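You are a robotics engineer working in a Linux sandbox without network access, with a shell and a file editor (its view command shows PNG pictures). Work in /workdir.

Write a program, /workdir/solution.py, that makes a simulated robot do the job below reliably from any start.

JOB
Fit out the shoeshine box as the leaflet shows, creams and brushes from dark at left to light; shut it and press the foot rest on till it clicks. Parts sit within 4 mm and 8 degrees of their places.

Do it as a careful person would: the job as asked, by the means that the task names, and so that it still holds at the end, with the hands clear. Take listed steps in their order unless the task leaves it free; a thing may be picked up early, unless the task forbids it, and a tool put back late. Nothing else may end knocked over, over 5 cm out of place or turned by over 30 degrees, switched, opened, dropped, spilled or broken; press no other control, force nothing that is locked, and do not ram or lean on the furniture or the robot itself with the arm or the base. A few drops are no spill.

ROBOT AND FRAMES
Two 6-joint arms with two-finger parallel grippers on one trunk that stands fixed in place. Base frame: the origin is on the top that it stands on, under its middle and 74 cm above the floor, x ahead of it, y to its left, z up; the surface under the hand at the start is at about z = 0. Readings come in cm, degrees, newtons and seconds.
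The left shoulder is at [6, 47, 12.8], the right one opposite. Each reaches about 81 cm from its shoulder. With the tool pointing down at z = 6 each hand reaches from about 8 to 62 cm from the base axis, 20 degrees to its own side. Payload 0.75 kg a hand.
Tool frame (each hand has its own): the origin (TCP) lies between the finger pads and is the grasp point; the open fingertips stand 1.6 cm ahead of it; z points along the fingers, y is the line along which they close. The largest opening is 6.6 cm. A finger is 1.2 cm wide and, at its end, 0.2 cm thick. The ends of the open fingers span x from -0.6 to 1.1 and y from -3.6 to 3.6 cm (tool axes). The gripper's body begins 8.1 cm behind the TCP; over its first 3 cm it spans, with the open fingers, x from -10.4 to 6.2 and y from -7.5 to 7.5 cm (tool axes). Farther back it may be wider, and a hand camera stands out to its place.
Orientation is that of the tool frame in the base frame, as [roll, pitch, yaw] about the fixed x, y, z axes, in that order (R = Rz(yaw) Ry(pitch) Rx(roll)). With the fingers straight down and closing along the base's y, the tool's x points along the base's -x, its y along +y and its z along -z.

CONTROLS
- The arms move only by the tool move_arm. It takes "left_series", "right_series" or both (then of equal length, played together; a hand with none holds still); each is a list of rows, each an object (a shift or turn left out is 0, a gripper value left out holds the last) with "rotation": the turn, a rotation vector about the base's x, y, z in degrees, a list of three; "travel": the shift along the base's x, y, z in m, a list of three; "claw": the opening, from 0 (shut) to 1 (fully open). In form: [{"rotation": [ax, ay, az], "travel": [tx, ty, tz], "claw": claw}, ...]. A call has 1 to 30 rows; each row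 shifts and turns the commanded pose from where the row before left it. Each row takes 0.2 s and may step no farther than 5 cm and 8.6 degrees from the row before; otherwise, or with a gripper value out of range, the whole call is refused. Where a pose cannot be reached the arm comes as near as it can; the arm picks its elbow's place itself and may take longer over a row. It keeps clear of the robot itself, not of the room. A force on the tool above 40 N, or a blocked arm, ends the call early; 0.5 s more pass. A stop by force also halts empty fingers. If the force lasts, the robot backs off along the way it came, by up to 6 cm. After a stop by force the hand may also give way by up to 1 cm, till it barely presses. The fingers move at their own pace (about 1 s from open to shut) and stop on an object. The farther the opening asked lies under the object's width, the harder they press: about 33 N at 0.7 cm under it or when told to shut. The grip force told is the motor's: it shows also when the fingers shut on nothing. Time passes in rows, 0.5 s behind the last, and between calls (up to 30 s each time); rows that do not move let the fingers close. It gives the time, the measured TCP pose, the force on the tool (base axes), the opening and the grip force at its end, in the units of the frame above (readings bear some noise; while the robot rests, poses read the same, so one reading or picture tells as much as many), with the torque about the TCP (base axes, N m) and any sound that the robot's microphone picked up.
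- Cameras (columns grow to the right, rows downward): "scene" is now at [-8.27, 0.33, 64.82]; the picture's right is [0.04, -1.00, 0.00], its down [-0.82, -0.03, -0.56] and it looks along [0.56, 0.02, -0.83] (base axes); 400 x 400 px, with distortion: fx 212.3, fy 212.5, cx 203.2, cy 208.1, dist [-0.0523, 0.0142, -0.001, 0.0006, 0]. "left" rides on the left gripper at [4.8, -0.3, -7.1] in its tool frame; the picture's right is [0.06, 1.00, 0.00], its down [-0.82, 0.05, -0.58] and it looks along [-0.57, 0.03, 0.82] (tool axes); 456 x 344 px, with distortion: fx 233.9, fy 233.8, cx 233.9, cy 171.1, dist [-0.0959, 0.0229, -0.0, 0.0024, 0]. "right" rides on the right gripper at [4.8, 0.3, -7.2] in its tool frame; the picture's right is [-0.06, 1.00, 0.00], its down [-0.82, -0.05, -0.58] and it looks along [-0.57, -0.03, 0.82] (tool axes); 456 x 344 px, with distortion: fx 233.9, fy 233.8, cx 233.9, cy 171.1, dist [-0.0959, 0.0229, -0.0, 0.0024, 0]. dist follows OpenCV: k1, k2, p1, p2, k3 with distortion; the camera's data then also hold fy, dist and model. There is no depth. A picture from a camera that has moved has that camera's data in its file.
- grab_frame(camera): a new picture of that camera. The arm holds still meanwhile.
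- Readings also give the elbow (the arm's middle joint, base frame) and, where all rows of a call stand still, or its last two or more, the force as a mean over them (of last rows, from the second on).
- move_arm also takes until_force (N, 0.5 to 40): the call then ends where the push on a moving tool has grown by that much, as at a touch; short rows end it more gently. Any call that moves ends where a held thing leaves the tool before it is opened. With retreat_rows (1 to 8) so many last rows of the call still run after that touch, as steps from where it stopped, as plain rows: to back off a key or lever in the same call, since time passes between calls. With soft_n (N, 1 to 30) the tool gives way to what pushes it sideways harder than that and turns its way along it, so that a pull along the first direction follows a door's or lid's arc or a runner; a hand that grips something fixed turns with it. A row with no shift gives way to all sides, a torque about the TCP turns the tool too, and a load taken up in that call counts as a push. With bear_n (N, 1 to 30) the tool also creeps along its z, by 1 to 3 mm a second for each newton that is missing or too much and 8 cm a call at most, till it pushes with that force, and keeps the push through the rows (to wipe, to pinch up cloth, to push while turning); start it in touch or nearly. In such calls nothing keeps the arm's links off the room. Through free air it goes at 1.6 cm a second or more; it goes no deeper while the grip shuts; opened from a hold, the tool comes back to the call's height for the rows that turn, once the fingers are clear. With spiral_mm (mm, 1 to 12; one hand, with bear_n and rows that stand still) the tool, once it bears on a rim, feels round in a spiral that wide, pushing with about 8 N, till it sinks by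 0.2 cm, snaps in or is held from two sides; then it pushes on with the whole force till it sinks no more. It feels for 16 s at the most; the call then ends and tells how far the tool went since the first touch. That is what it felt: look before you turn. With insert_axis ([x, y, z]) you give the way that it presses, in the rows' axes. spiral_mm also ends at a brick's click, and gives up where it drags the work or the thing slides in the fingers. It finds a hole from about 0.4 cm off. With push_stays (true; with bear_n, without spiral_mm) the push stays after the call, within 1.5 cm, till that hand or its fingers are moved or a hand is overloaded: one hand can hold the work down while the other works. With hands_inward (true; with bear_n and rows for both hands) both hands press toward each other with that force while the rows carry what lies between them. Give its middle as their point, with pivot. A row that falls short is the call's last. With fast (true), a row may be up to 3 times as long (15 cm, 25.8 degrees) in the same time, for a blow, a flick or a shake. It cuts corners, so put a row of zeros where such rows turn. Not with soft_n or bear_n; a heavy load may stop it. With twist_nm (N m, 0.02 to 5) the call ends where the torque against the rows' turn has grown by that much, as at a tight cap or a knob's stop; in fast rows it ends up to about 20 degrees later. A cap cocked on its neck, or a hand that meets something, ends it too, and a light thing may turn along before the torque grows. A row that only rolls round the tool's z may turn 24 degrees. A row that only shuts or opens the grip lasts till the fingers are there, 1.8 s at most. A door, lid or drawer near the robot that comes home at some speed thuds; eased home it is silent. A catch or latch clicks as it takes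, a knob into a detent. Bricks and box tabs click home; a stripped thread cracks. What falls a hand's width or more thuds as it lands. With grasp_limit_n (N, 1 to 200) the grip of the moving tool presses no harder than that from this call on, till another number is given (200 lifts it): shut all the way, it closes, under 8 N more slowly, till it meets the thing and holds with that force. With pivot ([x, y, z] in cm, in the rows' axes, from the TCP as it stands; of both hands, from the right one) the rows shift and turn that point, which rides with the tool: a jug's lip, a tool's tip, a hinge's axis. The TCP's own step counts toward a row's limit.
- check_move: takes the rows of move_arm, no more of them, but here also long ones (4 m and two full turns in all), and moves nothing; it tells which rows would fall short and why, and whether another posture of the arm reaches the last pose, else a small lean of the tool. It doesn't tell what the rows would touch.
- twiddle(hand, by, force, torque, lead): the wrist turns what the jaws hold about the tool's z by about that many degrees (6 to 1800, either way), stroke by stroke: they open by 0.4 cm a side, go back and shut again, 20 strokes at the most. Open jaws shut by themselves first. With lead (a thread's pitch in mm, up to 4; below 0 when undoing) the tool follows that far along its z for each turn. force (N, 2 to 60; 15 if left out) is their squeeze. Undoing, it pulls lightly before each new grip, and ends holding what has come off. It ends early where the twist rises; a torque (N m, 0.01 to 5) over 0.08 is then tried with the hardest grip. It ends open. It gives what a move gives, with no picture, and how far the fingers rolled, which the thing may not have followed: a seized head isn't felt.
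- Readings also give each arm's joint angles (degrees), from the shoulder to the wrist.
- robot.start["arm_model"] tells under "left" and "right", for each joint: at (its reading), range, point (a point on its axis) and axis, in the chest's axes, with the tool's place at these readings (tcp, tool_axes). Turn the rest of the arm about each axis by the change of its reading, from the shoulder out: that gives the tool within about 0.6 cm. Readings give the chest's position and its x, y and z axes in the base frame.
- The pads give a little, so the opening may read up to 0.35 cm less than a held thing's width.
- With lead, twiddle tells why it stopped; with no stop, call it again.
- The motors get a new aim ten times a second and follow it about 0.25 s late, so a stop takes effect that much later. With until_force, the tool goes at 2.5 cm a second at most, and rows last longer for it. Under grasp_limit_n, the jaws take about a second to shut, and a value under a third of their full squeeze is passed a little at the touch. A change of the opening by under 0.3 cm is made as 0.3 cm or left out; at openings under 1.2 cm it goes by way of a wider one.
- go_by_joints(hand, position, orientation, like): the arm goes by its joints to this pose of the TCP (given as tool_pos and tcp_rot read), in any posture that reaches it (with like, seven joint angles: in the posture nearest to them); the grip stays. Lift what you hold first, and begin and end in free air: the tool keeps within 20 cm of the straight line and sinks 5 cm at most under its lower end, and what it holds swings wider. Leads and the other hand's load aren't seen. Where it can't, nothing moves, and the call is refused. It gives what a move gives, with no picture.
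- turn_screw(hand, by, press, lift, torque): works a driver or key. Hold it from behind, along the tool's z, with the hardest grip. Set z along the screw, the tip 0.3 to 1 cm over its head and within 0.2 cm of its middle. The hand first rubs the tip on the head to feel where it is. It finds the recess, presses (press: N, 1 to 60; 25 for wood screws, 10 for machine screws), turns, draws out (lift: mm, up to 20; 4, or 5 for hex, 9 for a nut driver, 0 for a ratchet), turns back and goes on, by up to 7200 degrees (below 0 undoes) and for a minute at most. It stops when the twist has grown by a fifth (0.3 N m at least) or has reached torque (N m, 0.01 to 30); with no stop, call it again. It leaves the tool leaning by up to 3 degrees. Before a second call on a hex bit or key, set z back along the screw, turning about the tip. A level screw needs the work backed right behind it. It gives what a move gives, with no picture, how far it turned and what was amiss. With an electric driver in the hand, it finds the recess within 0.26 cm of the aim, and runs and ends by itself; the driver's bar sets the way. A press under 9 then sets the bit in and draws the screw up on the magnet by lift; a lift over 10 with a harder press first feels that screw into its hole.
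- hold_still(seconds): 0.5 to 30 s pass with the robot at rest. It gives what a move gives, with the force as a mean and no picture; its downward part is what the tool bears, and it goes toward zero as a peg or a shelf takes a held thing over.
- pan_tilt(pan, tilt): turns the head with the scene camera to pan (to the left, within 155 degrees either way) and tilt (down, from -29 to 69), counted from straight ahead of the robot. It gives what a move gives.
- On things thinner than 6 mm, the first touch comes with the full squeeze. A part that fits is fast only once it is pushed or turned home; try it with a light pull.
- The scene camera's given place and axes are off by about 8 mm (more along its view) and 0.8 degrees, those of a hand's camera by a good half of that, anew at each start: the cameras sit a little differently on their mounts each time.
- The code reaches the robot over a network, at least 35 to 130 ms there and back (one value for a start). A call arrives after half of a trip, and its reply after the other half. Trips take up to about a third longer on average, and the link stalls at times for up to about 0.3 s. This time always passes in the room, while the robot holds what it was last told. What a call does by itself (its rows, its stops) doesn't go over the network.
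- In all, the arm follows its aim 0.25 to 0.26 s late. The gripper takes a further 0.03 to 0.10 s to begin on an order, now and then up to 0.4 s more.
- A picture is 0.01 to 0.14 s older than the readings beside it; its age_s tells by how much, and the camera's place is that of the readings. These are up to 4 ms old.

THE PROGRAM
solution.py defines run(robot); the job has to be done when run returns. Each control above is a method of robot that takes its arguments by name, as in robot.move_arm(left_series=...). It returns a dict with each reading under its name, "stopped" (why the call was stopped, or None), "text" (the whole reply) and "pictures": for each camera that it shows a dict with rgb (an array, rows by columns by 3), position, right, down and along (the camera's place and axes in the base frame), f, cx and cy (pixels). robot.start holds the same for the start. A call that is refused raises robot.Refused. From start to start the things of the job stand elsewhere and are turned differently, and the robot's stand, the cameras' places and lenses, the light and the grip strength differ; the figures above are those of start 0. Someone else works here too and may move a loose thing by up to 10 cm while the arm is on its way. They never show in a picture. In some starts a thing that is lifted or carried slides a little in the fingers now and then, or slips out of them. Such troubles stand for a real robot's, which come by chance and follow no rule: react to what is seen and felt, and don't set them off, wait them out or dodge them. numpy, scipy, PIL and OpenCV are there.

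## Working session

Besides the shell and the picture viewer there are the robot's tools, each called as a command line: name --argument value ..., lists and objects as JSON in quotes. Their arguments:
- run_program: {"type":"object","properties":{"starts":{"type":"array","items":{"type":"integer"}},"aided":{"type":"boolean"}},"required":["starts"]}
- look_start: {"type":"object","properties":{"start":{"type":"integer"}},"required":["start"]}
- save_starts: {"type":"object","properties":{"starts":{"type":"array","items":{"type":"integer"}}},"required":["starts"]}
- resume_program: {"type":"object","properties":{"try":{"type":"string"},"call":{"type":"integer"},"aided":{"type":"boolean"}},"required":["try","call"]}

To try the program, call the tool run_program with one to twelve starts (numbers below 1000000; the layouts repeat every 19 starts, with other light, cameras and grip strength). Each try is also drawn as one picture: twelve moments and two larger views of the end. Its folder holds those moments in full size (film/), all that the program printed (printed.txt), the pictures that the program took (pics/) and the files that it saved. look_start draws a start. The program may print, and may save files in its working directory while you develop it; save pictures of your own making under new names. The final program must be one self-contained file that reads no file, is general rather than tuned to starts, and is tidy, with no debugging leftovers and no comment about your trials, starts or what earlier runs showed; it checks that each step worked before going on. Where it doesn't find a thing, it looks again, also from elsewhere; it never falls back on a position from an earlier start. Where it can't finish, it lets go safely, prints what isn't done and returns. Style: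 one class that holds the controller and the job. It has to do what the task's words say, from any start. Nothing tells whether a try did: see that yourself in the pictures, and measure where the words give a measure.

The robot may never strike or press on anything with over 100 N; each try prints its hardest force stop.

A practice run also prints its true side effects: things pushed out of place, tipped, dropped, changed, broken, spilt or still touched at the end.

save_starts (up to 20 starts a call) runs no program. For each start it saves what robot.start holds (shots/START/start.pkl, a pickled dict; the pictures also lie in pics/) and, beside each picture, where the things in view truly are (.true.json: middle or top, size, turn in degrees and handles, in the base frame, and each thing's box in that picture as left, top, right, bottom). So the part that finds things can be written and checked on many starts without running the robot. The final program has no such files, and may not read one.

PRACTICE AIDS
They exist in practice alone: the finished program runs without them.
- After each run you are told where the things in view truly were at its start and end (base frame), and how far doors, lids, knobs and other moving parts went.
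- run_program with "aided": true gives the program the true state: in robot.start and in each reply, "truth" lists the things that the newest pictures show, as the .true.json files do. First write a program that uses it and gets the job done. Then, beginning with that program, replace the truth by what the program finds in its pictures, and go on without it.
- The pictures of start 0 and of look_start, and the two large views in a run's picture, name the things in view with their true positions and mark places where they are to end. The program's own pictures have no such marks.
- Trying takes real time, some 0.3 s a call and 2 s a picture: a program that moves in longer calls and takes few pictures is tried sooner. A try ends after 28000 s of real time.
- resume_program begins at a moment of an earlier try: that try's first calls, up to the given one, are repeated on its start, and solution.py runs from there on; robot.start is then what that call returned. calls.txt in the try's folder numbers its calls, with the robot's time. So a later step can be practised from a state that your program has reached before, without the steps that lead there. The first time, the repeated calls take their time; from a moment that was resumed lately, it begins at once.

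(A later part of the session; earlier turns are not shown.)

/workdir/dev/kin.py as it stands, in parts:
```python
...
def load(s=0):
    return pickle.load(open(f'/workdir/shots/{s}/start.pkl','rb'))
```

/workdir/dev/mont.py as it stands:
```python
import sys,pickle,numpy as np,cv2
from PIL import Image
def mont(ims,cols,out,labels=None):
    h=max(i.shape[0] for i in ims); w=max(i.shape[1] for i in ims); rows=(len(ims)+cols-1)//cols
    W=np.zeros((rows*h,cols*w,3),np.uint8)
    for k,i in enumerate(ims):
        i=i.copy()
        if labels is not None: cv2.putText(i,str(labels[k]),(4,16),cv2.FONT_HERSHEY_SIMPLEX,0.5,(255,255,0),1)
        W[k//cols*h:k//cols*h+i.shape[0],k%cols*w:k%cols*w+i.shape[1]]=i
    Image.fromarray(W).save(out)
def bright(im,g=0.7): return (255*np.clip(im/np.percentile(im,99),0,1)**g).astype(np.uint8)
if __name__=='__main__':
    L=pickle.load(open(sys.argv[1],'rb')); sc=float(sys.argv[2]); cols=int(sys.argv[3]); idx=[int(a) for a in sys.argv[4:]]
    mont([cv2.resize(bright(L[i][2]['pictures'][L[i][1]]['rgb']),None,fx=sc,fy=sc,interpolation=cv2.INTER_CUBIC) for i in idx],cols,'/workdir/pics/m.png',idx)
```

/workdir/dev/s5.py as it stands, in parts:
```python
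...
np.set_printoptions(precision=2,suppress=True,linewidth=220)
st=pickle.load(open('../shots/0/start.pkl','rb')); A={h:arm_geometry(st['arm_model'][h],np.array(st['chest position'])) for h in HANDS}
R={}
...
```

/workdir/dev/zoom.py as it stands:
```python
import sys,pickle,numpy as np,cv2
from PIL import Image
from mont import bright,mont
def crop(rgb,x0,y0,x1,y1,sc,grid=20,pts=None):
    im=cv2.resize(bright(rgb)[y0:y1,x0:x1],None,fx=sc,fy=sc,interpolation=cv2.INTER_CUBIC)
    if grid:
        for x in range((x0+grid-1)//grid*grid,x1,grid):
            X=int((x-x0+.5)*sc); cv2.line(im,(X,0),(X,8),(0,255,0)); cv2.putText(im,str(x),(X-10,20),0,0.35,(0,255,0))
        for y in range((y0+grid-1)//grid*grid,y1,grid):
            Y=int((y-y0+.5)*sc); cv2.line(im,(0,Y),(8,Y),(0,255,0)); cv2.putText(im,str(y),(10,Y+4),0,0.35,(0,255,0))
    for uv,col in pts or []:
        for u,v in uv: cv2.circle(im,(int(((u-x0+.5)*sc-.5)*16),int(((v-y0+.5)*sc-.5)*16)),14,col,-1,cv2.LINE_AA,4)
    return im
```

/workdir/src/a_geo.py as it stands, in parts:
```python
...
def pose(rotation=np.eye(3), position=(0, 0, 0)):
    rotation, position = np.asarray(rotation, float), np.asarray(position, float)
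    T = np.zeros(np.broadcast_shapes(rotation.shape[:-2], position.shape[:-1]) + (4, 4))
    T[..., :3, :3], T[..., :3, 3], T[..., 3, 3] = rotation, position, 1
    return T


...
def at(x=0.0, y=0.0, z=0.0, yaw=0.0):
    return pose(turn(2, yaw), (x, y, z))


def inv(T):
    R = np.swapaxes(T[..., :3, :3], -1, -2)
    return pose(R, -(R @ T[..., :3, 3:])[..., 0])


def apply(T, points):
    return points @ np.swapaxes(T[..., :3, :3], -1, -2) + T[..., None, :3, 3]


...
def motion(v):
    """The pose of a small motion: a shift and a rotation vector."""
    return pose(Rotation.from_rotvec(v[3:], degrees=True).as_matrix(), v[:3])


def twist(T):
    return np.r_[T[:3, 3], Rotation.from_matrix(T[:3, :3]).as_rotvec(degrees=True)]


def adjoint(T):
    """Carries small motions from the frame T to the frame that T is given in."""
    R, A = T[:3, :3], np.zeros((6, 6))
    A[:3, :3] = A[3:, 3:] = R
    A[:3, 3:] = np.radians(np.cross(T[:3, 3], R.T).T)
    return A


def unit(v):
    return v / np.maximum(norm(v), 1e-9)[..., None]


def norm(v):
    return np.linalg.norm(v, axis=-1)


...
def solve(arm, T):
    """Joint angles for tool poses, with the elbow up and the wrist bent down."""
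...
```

View /workdir/pics/m.png

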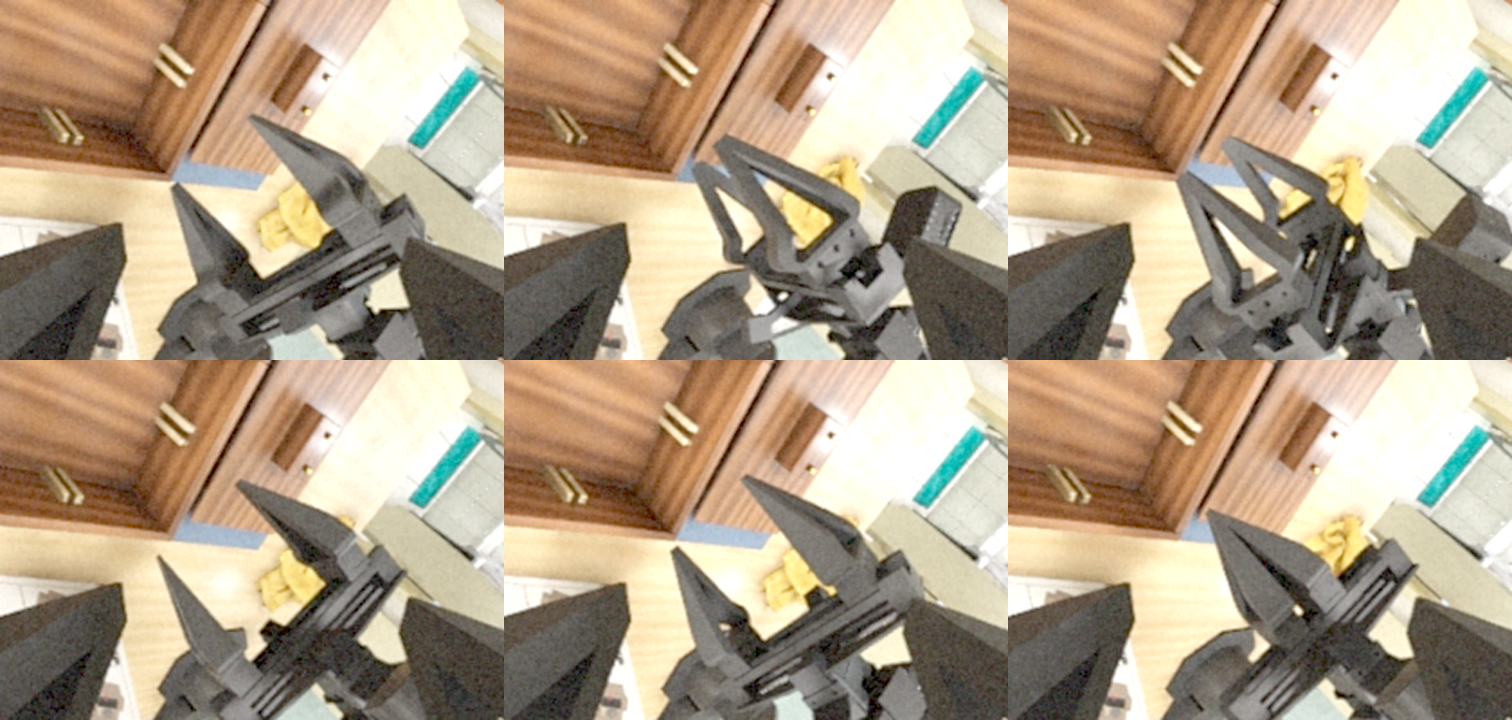

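```bash
cd /workdir/src; cat > b_model.py <<'E'


# ------------------------------------------------------------ solid models

(BLUE, TABLE, WOOD, PALE, BLACK, BROWN, WHITE, CREAM, GREY, RED, ORANGE, BRASS,
 CARD, ROBOT) = range(14)
UNKNOWN = -1
BOARD_TOP = 0.9


def solid(corners, colour, form="hull", step=0.4):
    """A convex body: its planes, and samples of its edges with both face normals."""
    corners = np.array(corners, float)
    hull = ConvexHull(corners)
    planes, face = np.unique(np.round(hull.equations, 5) + 0.0, axis=0, return_inverse=True)
    normals, samples = planes[face.ravel(), :3], []
    for i, (triangle, neighbours) in enumerate(zip(hull.simplices, hull.neighbors)):
        for k, j in enumerate(neighbours):
            if j > i and normals[i] @ normals[j] < 0.9999:
                a, b = corners[np.delete(triangle, k)]
                count = max(1, round(norm(b - a) / step))
                samples += [(a + (b - a) * (n + 0.5) / count, unit(b - a), normals[i], normals[j])
                            for n in range(count)]
    low, high = corners.min(0), corners.max(0)
    return SimpleNamespace(planes=planes, samples=np.array(samples), colour=colour, form=form,
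                           centre=(low + high) / 2, half=(high - low) / 2,
                           radius=norm(corners - (low + high) / 2).max())


def span(a):
    return (-a, a) if np.isscalar(a) else a


def block(x, y, z, colour, step=0.4):
    corners = [(a, b, c) for a in span(x) for b in span(y) for c in span(z)]
    return solid(corners, colour, "block", step)


def drum(radius, z, colour, x=0.0, y=0.0, bevel=0.0):
    rings = [(radius, z[0]), (radius, z[1] - bevel), (radius - bevel, z[1])]
    corners = [(x + r * np.cos(a), y + r * np.sin(a), h)
               for a in np.radians(range(0, 360, 15)) for r, h in rings]
    return solid(corners, colour, "drum")


def shape(solids, painted=()):
    """A rigid body of several solids; painted ones are seen but have no bulk."""
    low = np.min([s.centre - s.half for s in solids], 0)
    high = np.max([s.centre + s.half for s in solids], 0)
    seen = [*solids, *painted]
    return SimpleNamespace(solids=solids, seen=seen, samples=np.vstack([s.samples for s in seen]),
                           centre=(low + high) / 2, half=(high - low) / 2)


def ribs(x, y, z, along):
    """The two ribs of a groove for a divider that runs along x or y."""
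    sides = (np.array([-0.85, -0.35]), np.array([0.35, 0.85]))
    if along == "x":
        return [block(x, y + side, z, PALE) for side in sides]
    return [block(x + side, y, z, PALE) for side in sides]


def box_shape():
    z, rib = (0.8, 7.4), (0.8, 4.8)
    return shape(
        [block(8.4, 12.9, (0, 0.8), WOOD), block((-8.4, -7.5), 12.9, z, WOOD),
         block((7.5, 8.4), 12.9, z, WOOD), block(7.5, (-12.9, -12), z, WOOD),
         block(7.5, (12, 12.9), z, WOOD), block(2.8, (-15.9, -12.9), (0, 4), WOOD),
         block(5.5, (12.9, 16.5), (0, 3), WOOD),
         *ribs(0, (-12, -11.3), rib, "y"), *ribs(0, (11.3, 12), rib, "y"),
         *ribs((6.8, 7.5), 0, rib, "x"), *ribs((-7.5, -6.8), 4, rib, "x"),
         *ribs((-7.5, -6.8), -4, rib, "x")],
        [block(1.6, (-15.15, -14.55), (3.9, 4.01), BLACK),
         *(drum(0.65, (2.9, 3.01), BLACK, x, 14.9) for x in (-3.2, 3.2))])


def jar_shape(colour):
    return shape([drum(2.27, (0, 0.9), colour), drum(2.27, (0.9, 3.0), PALE),
                  drum(2.27, (3.0, 3.7), colour), drum(2.35, (3.7, 5.2), colour, bevel=0.1)])


def brush_shape(colour, bristles):
    back = [(a * x, b * y, z) for a in (-1, 1) for b in (-1, 1)
            for x, y, z in ((2, 4.8, 2.2), (1.8, 5, 2.2), (2, 4.8, 3.2), (1.8, 5, 3.2),
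                            (1.8, 4.8, 3.4))]
    return shape([solid(back, colour, "block"), block(1.7, 4.6, (0, 2.2), bristles)])


def foot_shape():
    outline = ((1.2, -5.65), (1.76, -5.1), (2.55, 2.4), (1.94, 4.56), (0.63, 5.65))
    plate = [(s * x, y, z) for s in (-1, 1) for x, y in outline for z in (1.6, 2.1)]
    return shape([block(2, (-3.6, 3.35), (0, 1.6), GREY), solid(plate, GREY),
                  block(1.9, (-2.25, -1.75), (2.1, 2.7), GREY)])


def horn_shape():
    outline = ((1.5, 0), (1.5, 2.9), (0.89, 9.9), (0.38, 10.5))
    return shape([solid([(s * x, y, z) for s in (-1, 1) for y in (-0.2, 0.2)
                         for x, z in outline], RED)])


def leaflet_shape():
    sheet = [(x + d, y, z) for x, z in ((9.3, 0), (-4.2, 26.5)) for y in (-21, 21) for d in (0, 0.3)]
    struts = [[(x, y + d, z) for x, z in ((9, 0.3), (-9, 0.3), (0, 17.5)) for d in (-0.15, 0.15)]
              for y in (-9.5, 9.5)]
    return shape([solid(sheet, CARD, step=1), block((-9.65, 9.3), 13.5, (0, 0.3), CARD, step=1),
                  *(solid(strut, CARD, step=1) for strut in struts)])


def divider_stand(at_y):
    return shape([block(x, (y - 0.5, y + 0.5), (0, 1.1), PALE)
                  for x in ((-1.02, -0.35), (0.35, 1.02)) for y in (-at_y, at_y)])


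SHAPES = {
    "table": shape([block((-12, 69), 72, (-3, 0), TABLE, step=50)]),
    "board": shape([block(16.5, 42.15, (0, BOARD_TOP), BLUE, step=1)]),
    "leaflet": leaflet_shape(),
    "box": box_shape(),
    "lid": shape([block(8.4, 12.9, (0.55, 1.25), WOOD), block(7.4, 11.9, (0, 0.55), WOOD),
                  block(2, 3.45, (1.25, 4.45), WOOD),
                  *(drum(0.37, (4.45, 5.5), BRASS, 0, y, 0.1) for y in (-2, 2))]),
    "long divider": shape([block(0.3, 11.9, (0, 4), PALE), *ribs((0.3, 1), 0, (0, 3.9), "x"),
                           *ribs((-1, -0.3), 4, (0, 3.9), "x"),
                           *ribs((-1, -0.3), -4, (0, 3.9), "x")]),
    "short divider": shape([block(0.3, 3.5, (0, 4), PALE)]),
    "black cream": jar_shape(BLACK),
    "brown cream": jar_shape(BROWN),
    "white cream": jar_shape(WHITE),
    "black brush": brush_shape(BLACK, BLACK),
    "cream brush": brush_shape(CREAM, PALE),
    "foot rest": foot_shape(),
    "dauber": shape([drum(0.58, (0, 6.2), ORANGE), drum(1.25, (6.2, 7.55), ORANGE),
                     drum(1.18, (7.55, 9.1), GREY, bevel=0.25)]),
    "shoe horn": horn_shape(),
}
STANDS = {
    "long divider": divider_stand(9.5),
    "short divider": divider_stand(2.5),
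    "dauber": shape([drum(1.3, (0, 2), PALE)]),
    "shoe horn": shape([block(2.3, 1, (0, 2.1), PALE)]),
}

# Sections of a finger: z, the range in x, and the range in y from the pad outward.
FINGER = np.array([(1.6, -0.5, 0.9, 0.0, 0.2), (-4.4, -2.4, 2.6, 0.0, 2.1), (-8.1, -2.4, 2.6, 0.0, 2.1)])
PALM = (((-2, 2), (-7.5, 7.5), (-10.3, -8.1)), ((-10.4, -2), (-2.4, 2.4), (-13, -8.3)),
        ((2, 6.2), (-1.6, 1.6), (-11, -8.3)), ((-3, 3), (-3, 3), (-22, -10.3)))
UPPER_ARM = (((-2.3, 2.3), (-3, 3), (5, 32.3)), ((2.3, 8.5), (-3, 3), (27.7, 32.3)))
FOREARM = (((0, 30), (-2.7, 2.7), (-2.5, 2.5)),)


@lru_cache(maxsize=64)
def hand_shape(width, grown=0.0):
    """The gripper at an opening, in the tool frame."""
    sections = FINGER + grown * np.array([1, -1, 1, -1, 1])
    fingers = [solid([(x, side * (width / 2 + y), z) for z, *s in sections
                      for x in s[:2] for y in s[2:]], ROBOT) for side in (-1, 1)]
    return shape(fingers + link_shape(PALM, 3 * grown).solids)


@lru_cache(maxsize=16)
def link_shape(blocks, grown=0.0):
    return shape([block(*(np.add(side, (-grown, grown)) for side in sides), ROBOT, step=50)
                  for sides in blocks])


def filling(blocks):
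    """Balls (x, y, z, radius) that fill some blocks."""
    balls = []
    for low, high in np.swapaxes(np.array(blocks, float), 1, 2):
        radius = (high - low).min() / 2
        axes = [np.linspace(a + radius, b - radius, int((b - a) / radius / 1.3 + 0.3))
                if b - a > 2.6 * radius else [(a + b) / 2] for a, b in zip(low, high)]
        balls += [(x, y, z, 1.15 * radius) for x in axes[0] for y in axes[1] for z in axes[2]]
    return np.array(balls)


def finger_balls():
    """Balls along the finger on the +y side, its pad at y = 0."""
    balls = []
    for z in (1.5, 1.1, 0.6, 0.1, -0.5, -1.1, -1.8, -2.6, -3.5, -4.5, -5.8, -7.1):
        x0, x1, _, y1 = (np.interp(-z, -FINGER[:, 0], column) for column in FINGER[:, 1:].T)
        radius = y1 / 2
        balls += [(x, radius, z, radius) for x in np.linspace(x0 + radius, x1 - radius, 3)]
        balls += [(x, y1 - 0.1, z, 0.1) for x in (x0 + 0.1, x1 - 0.1)]
    return np.array(balls)


FINGER_BALLS, PALM_BALLS = finger_balls(), filling(PALM)
UPPER_BALLS, FORE_BALLS = filling(UPPER_ARM), filling(FOREARM)


def hand_balls(width):
    """Centres (one set for each opening given) and radii of the gripper's balls."""
    finger = FINGER_BALLS[:, :3] + np.asarray(width)[..., None, None] / 2 * Y
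    palm = np.broadcast_to(PALM_BALLS[:, :3], finger.shape[:-2] + (len(PALM_BALLS), 3))
    return (np.concatenate([finger, finger * (1, -1, 1), palm], -2),
            np.r_[FINGER_BALLS[:, 3], FINGER_BALLS[:, 3], PALM_BALLS[:, 3]])


def distance(body, points):
    """Signed distance of points from a solid."""
    if body.form == "hull":
        return (points @ body.planes[:, :3].T + body.planes[:, 3]).max(-1)
    d = np.abs(points - body.centre) - body.half
    if body.form == "drum":
        d = np.c_[norm(points[:, :2] - body.centre[:2]) - body.half[0], d[:, 2]]
    return norm(np.maximum(d, 0)) + np.minimum(d.max(-1), 0)


def clearance(obstacles, centres, radii=0.0, limit=3.0):
    """Room, up to limit, between balls and a list of (shape, pose)."""
    points = centres.reshape(-1, 3)
    radii = np.broadcast_to(radii, centres.shape[:-1]).ravel()
    room = np.full(len(points), limit)
    columns, reach = np.ascontiguousarray(points.T), radii + limit
    for body, T in obstacles:
        centre, half = apply(T, body.centre)[0], np.abs(T[:3, :3]) @ body.half
        near = np.nonzero(np.abs(columns[2] - centre[2]) < half[2] + reach)[0]
        for k in (1, 0):
            near = near[np.abs(columns[k, near] - centre[k]) < half[k] + reach[near]]
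        local, size, far = (points[near] - T[:3, 3]) @ T[:3, :3], radii[near], reach[near]
        for part in body.solids if len(near) else ():
            k = part.half.argmin()
            close = np.nonzero(np.abs(local[:, k] - part.centre[k]) < part.half[k] + far)[0]
            gap = distance(part, local[close]) - size[close]
            room[near[close]] = np.minimum(room[near[close]], gap)
    return room.reshape(centres.shape[:-1])
E
cat > c_vision.py <<'E'


# ------------------------------------------------------------------ vision

# Log colours are handled as brightness and two opponent hues.
OPPONENT = np.array([(1 / 3, 1 / 3, 1 / 3), (0.9, 0, -0.9), (-0.6, 1.2, -0.6)], np.float32).T
DARK_OFFSET = 14
# For each colour: the mean of these three, then their spread. The last row is UNKNOWN.
COLOURS = np.array([
    (4.80, -0.35, 0.00, 0.25, 0.08, 0.05),
    (5.20, 0.50, 0.10, 0.25, 0.10, 0.05),
    (4.40, 0.75, -0.10, 0.45, 0.20, 0.07),
    (4.95, 0.50, 0.10, 0.40, 0.13, 0.06),
    (3.85, 0.00, 0.00, 0.40, 0.13, 0.07),
    (4.50, 0.80, -0.15, 0.35, 0.20, 0.07),
    (5.40, 0.05, 0.00, 0.20, 0.10, 0.05),
    (5.30, 0.22, 0.06, 0.20, 0.10, 0.05),
    (4.30, 0.00, 0.00, 0.30, 0.10, 0.06),
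    (4.35, 1.10, -0.70, 0.35, 0.30, 0.20),
    (4.80, 0.75, 0.03, 0.35, 0.20, 0.07),
    (4.90, 0.90, 0.25, 0.40, 0.30, 0.15),
    (5.15, 0.05, 0.02, 0.35, 0.10, 0.05),
    (3.90, 0.00, 0.00, 0.40, 0.10, 0.06),
    (4.80, 0.30, 0.00, 0.70, 0.50, 0.20)], np.float32)


def camera(name, picture):
    rgb = picture["rgb"].astype(np.float32) + DARK_OFFSET
    grey = rgb.mean(2)
    smooth = (cv2.GaussianBlur(grey, (0, 0), 0.5)[..., None]
              + cv2.GaussianBlur(rgb - grey[..., None], (0, 0), 0.9))
    axes = Rotation.from_matrix(np.c_[picture["right"], picture["down"], picture["along"]])
    return SimpleNamespace(
        name=name, image=np.maximum(smooth, 5), size=np.array(grey.shape[::-1]), tint=np.zeros(3),
        focal=np.array([picture["f"], picture.get("fy", picture["f"])]),
        middle=np.array([picture["cx"], picture["cy"]]),
        lens=np.array(picture.get("dist", np.zeros(5)), float),
        given=pose(axes.as_matrix(), picture["position"]))


def distort(cam, m):
    k1, k2, p1, p2, k3 = cam.lens
    x, y = m[..., 0], m[..., 1]
    r2 = np.minimum(x * x + y * y, 4)
    radial = 1 + r2 * (k1 + r2 * (k2 + r2 * k3))
    return np.stack([x * radial + 2 * p1 * x * y + p2 * (r2 + 2 * x * x),
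                     y * radial + 2 * p2 * x * y + p1 * (r2 + 2 * y * y)], -1)


def project(cam, points):
    return distort(cam, points[..., :2] / np.maximum(points[..., 2:], 0.5)) * cam.focal + cam.middle


def rays(cam, pixels):
    m = wanted = (pixels - cam.middle) / cam.focal
    for _ in range(5):
        m = m + wanted - distort(cam, m)
    return unit(np.c_[m, np.ones(len(m))])


def in_picture(cam, points, margin=3):
    pixels = project(cam, points)
    return (points[..., 2] > 2) & ((pixels > margin) & (pixels < cam.size - 1 - margin)).all(-1)


def cast(items, directions):
    """Distance, colour and normal where rays first meet a list of (shape, pose)."""
    depth = np.full(len(directions), 1e3)
    colour, normal = np.full(len(directions), UNKNOWN), np.zeros((len(directions), 3))
    for body, T in items:
        eye, R = inv(T)[:3, 3], T[:3, :3]
        among = rays_near(directions, apply(T, body.centre)[0], norm(body.half))
        local = directions[among] @ R
        for part in body.seen if len(among) else ():
            near = rays_near(local, part.centre - eye, part.radius)
            if not len(near):
                continue
            rate = local[near] @ part.planes[:, :3].T + 1e-12
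            t = -(part.planes[:, :3] @ eye + part.planes[:, 3]) / rate
            entries = np.where(rate < 0, t, -1e9)
            first, index = entries.max(1), among[near]
            hit = (first > 0) & (first < np.where(rate > 0, t, 1e9).min(1)) & (first < depth[index])
            index = index[hit]
            depth[index], colour[index] = first[hit], part.colour
            normal[index] = part.planes[entries[hit].argmax(1), :3] @ R.T
    return depth, colour, normal


def rays_near(directions, centre, radius):
    along = directions @ centre
    return np.nonzero((centre @ centre - along ** 2 < radius ** 2) & (along > -radius))[0]


def trace(cam, body, T, others):
    """The edges of a body that should show: points, pixels, normals, colours, Jacobian."""
    point, direction, face_a, face_b = np.swapaxes(body.samples, 0, 1)
    to_eye = inv(T)[:3, 3] - point
    a, b = (face_a * to_eye).sum(1), (face_b * to_eye).sum(1)
    crease = (a > 0) & (b > 0) & ((face_a * face_b).sum(1) < 0.6)
    keep = ((a * b < 0) | crease) & in_picture(cam, apply(T, point))
    point, direction = point[keep], direction[keep]
    seen = apply(T, point)
    pixel = project(cam, seen)
    rates = np.stack([project(cam, apply(T, point + 0.01 * e)) - pixel for e in np.eye(3)], -1) * 100
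    tangent = np.einsum("nij,nj->ni", rates, direction)
    normal = unit(tangent)[:, ::-1] * (-1, 1)
    sides = rays(cam, np.r_[pixel - 0.3 * normal, pixel + 0.3 * normal])
    depth, colour, facing = (v.reshape(2, len(pixel), *v.shape[1:])
                             for v in cast([(body, T), *others], sides))
    shows = ((colour[0] != colour[1]) | ((facing[0] * facing[1]).sum(1) < 0.8)
             | (np.abs(depth[0] - depth[1]) > 0.6))
    keep = (shows & (np.abs(depth.min(0) - norm(seen)) < 0.15 + 0.005 * norm(seen))
            & (norm(tangent) > 0.25 * cam.focal[0] / norm(seen)))
    if body.seen[0].colour != ROBOT:
        keep &= (colour != ROBOT).all(0)
    slope = np.einsum("nij,ni->nj", rates, normal)
    return SimpleNamespace(pixel=pixel[keep], normal=normal[keep], colour=colour[:, keep],
                           length=norm(tangent[keep]),
                           jacobian=np.c_[slope, np.radians(np.cross(point, slope))][keep])


def contrasts(cam, edges, reach):
    """How strongly the expected change of colour shows at offsets across each edge."""
    offsets = np.arange(-reach - 1, reach + 1.01, 0.5)
    profile = 0
    for aside in (-1.2, 0, 1.2):
        start = edges.pixel + aside * edges.normal[:, ::-1] * (1, -1)
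        p = (start[:, None] + offsets[:, None] * edges.normal[:, None]).astype(np.float32)
        profile += cv2.remap(cam.image, p[..., 0], p[..., 1], cv2.INTER_LINEAR,
                             borderMode=cv2.BORDER_REPLICATE) / 3
    profile = (np.log(profile) if reach > 5 else profile / profile.mean(1, keepdims=True)) @ OPPONENT
    change = 0.5 * (profile[:, 4:] - profile[:, :-4]) + profile[:, 3:-1] - profile[:, 1:-3]
    a, b = edges.colour
    known = (a != UNKNOWN) & (b != UNKNOWN) & (norm(COLOURS[b, :3] - COLOURS[a, :3]) > 0.3)
    size = norm(change)
    match = np.einsum("nok,nk->no", change, unit(COLOURS[b, :3] - COLOURS[a, :3]))
    contrast = np.where(known[:, None], 0.8 * np.maximum(match, 0) + 0.2 * size * (match > -0.3 * size), size)
    return offsets[2:-2], contrast, np.where(known, 1.0, 0.6) * np.minimum(edges.length * 0.1, 1)


def saturate(contrast):
    return contrast ** 2 / (contrast ** 2 + 0.04)


def search(J, offsets, contrast, weight, rounds=5, tries=1200):
    """Cross-entropy search for the best fit, with a unit Gaussian prior."""
    gain = saturate(contrast)
    gain = ((gain - 0.7 * gain.mean(1, keepdims=True)) * weight[:, None]).astype(np.float32)
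    random, mean, spread = np.random.default_rng(0), np.zeros(6), np.eye(6)
    for _ in range(rounds):
        u = np.r_[[mean], random.multivariate_normal(mean, spread, tries)]
        blur = max(1.0, 0.5 * np.sqrt(((J @ spread) * J).sum(1).mean()))
        index = np.clip(np.round((u @ J.T - offsets[0]) * 2).astype(int), 0, len(offsets) - 1)
        score = cv2.GaussianBlur(gain, (0, 0), blur, sigmaY=0.01)[np.arange(len(J)), index].sum(1)
        best = u[np.argsort(0.15 * (u ** 2).sum(1) - 100 * score / (weight.sum() + 10))[:tries // 25]]
        mean, spread = best.mean(0), 1.3 * np.cov(best.T) + 1e-6 * np.eye(6)
    return mean


def refine(J, offsets, contrast, weight, u, widths):
    """Robust least squares onto the nearest contrast peaks; gives the data's information."""
    a, b, c = contrast[:, :-2], contrast[:, 1:-1], contrast[:, 2:]
    is_peak = (b > a) & (b >= c)
    order = np.argsort(-b * is_peak, 1)[:, :5]
    place = offsets[1:-1] + 0.25 * (a - c) / np.minimum(a - 2 * b + c, -1e-6) * is_peak
    place, height = (np.take_along_axis(v, order, 1) for v in (place, saturate(b * is_peak)))
    step = np.zeros(6)
    for width in widths:
        share = height * np.exp(-0.5 * ((place - (J @ step)[:, None]) / width) ** 2)
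        share *= (weight / (3 * width ** 2) / (share.sum(1) + 0.15))[:, None]
        information = (J.T * share.sum(1)) @ J
        step = np.linalg.solve(information + np.eye(6), J.T @ (share * place).sum(1) - u)
    found = (height * np.exp(-0.5 * (place - (J @ step)[:, None]) ** 2)).max(1)
    return u + step, information, found


def align(cam, body, T, covariance, others):
    """Fit a body, expected at pose T in the camera's frame, to the picture's edges.

    The result's small motion is root @ u, where u has a unit Gaussian prior."""
    values, vectors = np.linalg.eigh(covariance)
    root, u = vectors * np.sqrt(np.maximum(values, 1e-10)), np.zeros(6)
    edges = trace(cam, body, T, others)
    if len(edges.pixel) < 12:
        return None
    J = edges.jacobian @ root
    doubt = np.percentile(norm(J), 80)
    if doubt > 1.5:
        u = search(J, *contrasts(cam, edges, int(min(3 * doubt + 4, 40))))
    for reach, widths in ((6, (2.2, 2.2, 1.6, 1.6, 1.2)), (4, (1.5, 1.2, 1, 0.8, 0.8, 0.8)))[int(doubt < 0.7):]:
        if u.any():
            edges = trace(cam, body, T @ motion(root @ u), others)
        if len(edges.pixel) < 12:
            return None
        offsets, contrast, weight = contrasts(cam, edges, reach)
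        u, information, edges.found = refine(edges.jacobian @ root, offsets, contrast, weight, u, widths)
    return SimpleNamespace(root=root, u=u, information=information, pose=T @ motion(root @ u),
                           quality=edges.found @ weight / weight.sum(), amount=weight.sum(), edges=edges)


def hues(cam, pixels):
    column, row = np.round(pixels).astype(int).T
    return np.log(cam.image[row, column]) @ OPPONENT - cam.tint


def likelihood(values, colour):
    """Log density of colour values, with a floor for whatever is not modelled."""
    mean, spread = COLOURS[colour, :3], COLOURS[colour, 3:]
    return np.log(np.exp(-0.5 * (((values - mean) / spread) ** 2).sum(-1)) / spread.prod(-1) + 8)


def grid(low, high, step):
    return np.stack(np.meshgrid(*(np.arange(a, b, step) for a, b in zip(low, high))), -1)


def balance(cam, items):
    """Estimate the picture's exposure and colour cast from the things that are known."""
    pixels = grid((4, 4), cam.size - 4, 8).reshape(-1, 2)
    colour = cast(items, rays(cam, pixels))[1]
    known = (colour != UNKNOWN) & (colour != ROBOT)
    pixels, mean, spread = pixels[known], COLOURS[colour[known], :3], COLOURS[colour[known], 3:]
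    for slack in (3, 2, 1.5, 1):
        error = hues(cam, pixels) - mean
        weight = np.exp(-0.5 * ((error / spread / slack) ** 2).sum(1))[:, None] / spread ** 2
        cam.tint = cam.tint + (weight * error).sum(0) / (weight.sum(0) + 100)


def evidence(cam, body, T, others):
    """How much better the colours fit with the body than without: the sum, and the pixels."""
    corners = apply(T, body.centre + body.half * np.array(list(np.ndindex(2, 2, 2))) * 2 - body.half)
    pixels = np.clip(project(cam, corners), 0, cam.size - 1)
    low, high = pixels.min(0), pixels.max(0)
    step = max(1, round(np.sqrt(np.prod(high - low) / 1500)))
    pixels = grid(np.ceil(low), high, step).reshape(-1, 2)
    directions = rays(cam, pixels)
    depth, colour, _ = cast([(body, T)], directions)
    pixels, directions, depth, colour = (v[colour != UNKNOWN] for v in (pixels, directions, depth, colour))
    behind, other, _ = cast(others, directions)
    shows = (depth < behind) & (other != ROBOT)
    values = hues(cam, pixels[shows])
    gain = likelihood(values, colour[shows]) - likelihood(values, other[shows])
    return gain.sum() * step ** 2, shows.sum() * step ** 2
E
cat > ../dev/lib.py <<'E'
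import sys,pickle,json,time,glob,os
_src=''.join(open(f).read() for f in sorted(glob.glob('/workdir/src/[a-y]_*.py')))
open('/workdir/dev/_all.py','w').write(_src)
exec(compile(_src,'/workdir/dev/_all.py','exec'))
from zoom import crop
from mont import mont
np.set_printoptions(precision=2,suppress=True,linewidth=220)
def start(s): return pickle.load(open(f'/workdir/shots/{s}/start.pkl','rb'))
def truth(s): return json.load(open(f'/workdir/shots/{s}/pics/000_scene.true.json'))['things']
LAYOUT=[('table',0,0,0,0),('board',50.5,3.85,0,0),('box',47,-.5,.9,0),('lid',50.5,-29.8,.9,90),('long divider',63,-1,.9,0),('short divider',39,21,.9,90),('short divider',39,26,.9,90),('short divider',39,31,.9,90),('black cream',49,30.5,.9,0),('brown cream',49,38.5,.9,0),('white cream',49,22.5,.9,0),('black brush',63.2,37.5,.9,0),('cream brush',56,37.5,.9,0),('dauber',56.5,21,.9,0),('dauber',56.5,27,.9,0),('shoe horn',39,39,.9,0),('foot rest',63.3,23.1,.9,0)]
def leaflet(s):
    t=[t for t in truth(s) if 'leaflet' in t['name']][0]; return at(*t['centre'][:2],0,t['yaw']-90)
def layout(s): return [(k,at(*v)) for k,*v in LAYOUT]+[('leaflet',leaflet(s))]
def draw(rgb,fits,box=None,sc=1):
    pts=[]
    for f in fits:
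        if f is not None: e=f.edges; pts+=[(e.pixel[e.found>0.4],(0,255,0)),(e.pixel[e.found<=0.4],(255,0,255))]
    return crop(rgb,*(box or (0,0,rgb.shape[1],rgb.shape[0])),sc,0,pts)
E
cd ../dev; cat > t2.py <<'E'
from lib import *
ims=[]
for s in (0,2,4):
    st=start(s); cam=camera('scene',st['pictures']['scene']); Lo=layout(s); W=inv(cam.given)
    items=lambda W,skip: [(SHAPES[k],W@T) for i,(k,T) in enumerate(Lo) if i not in skip]
    both=shape([SHAPES['board'].solids[0]]); T=W@Lo[1][1]; A=adjoint(inv(T))
    t=time.time(); f=align(cam,SHAPES['board'],T,A@np.diag(np.array([.6,.6,1,.8,.8,.8])**2)@A.T,items(W,[1])); W=f.pose@inv(Lo[1][1]); print(f.quality,f.amount,twist(inv(cam.given)@inv(W)),time.time()-t)
    F=[f]+[align(cam,SHAPES[k],W@T,np.diag(np.array([.1,.1,.1,.1,.1,.1])**2),items(W,[i])) for i,(k,T) in enumerate(Lo) if i>1]
    print([(k,round(f.quality,2)) for (k,T),f in zip(Lo[1:],F) if f])
    ims.append(draw(st['pictures']['scene']['rgb'],F,(60,135,330,320),2.8))
mont(ims[:2],2,'../pics/m.png')
E
python3 t2.py
```

```text
0.6695839231165788 45.041213754135256 [ 0.16 -0.01  0.72  0.32  0.68  0.03] 0.027109146118164062
[('board', np.float64(0.67)), ('box', np.float64(0.64)), ('lid', np.float64(0.65)), ('long divider', np.float64(0.39)), ('short divider', np.float64(0.59)), ('short divider', np.float64(0.59)), ('short divider', np.float64(0.58)), ('black cream', np.float64(0.68)), ('brown cream', np.float64(0.62)), ('white cream', np.float64(0.65)), ('black brush', np.float64(0.6)), ('cream brush', np.float64(0.58)), ('dauber', np.float64(0.55)), ('dauber', np.float64(0.45)), ('shoe horn', np.float64(0.53)), ('foot rest', np.float64(0.64)), ('leaflet', np.float64(0.19))]
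0.6813902392913406 44.63890211273949 [ 0.27  0.21  0.53 -0.13  1.01 -0.53] 0.02404928207397461
[('board', np.float64(0.68)), ('box', np.float64(0.63)), ('lid', np.float64(0.65)), ('long divider', np.float64(0.48)), ('short divider', np.float64(0.65)), ('short divider', np.float64(0.64)), ('short divider', np.float64(0.6)), ('black cream', np.float64(0.73)), ('brown cream', np.float64(0.68)), ('white cream', np.float64(0.66)), ('black brush', np.float64(0.64)), ('cream brush', np.float64(0.59)), ('dauber', np.float64(0.55)), ('dauber', np.float64(0.5)), ('shoe horn', np.float64(0.59)), ('foot rest', np.float64(0.6)), ('leaflet', np.float64(0.18))]
0.6950536236436072 44.11776610583805 [ 0.17 -0.13  0.95 -0.34  0.53 -0.27] 0.023129940032958984
[('board', np.float64(0.7)), ('box', np.float64(0.47)), ('lid', np.float64(0.37)), ('long divider', np.float64(0.54)), ('short divider', np.float64(0.48)), ('short divider', np.float64(0.44)), ('short divider', np.float64(0.45)), ('black cream', np.float64(0.52)), ('brown cream', np.float64(0.5)), ('white cream', np.float64(0.45)), ('black brush', np.float64(0.41)), ('cream brush', np.float64(0.55)), ('dauber', np.float64(0.39)), ('dauber', np.float64(0.35)), ('shoe horn', np.float64(0.46)), ('foot rest', np.float64(0.53)), ('leaflet', np.float64(0.15))]
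```

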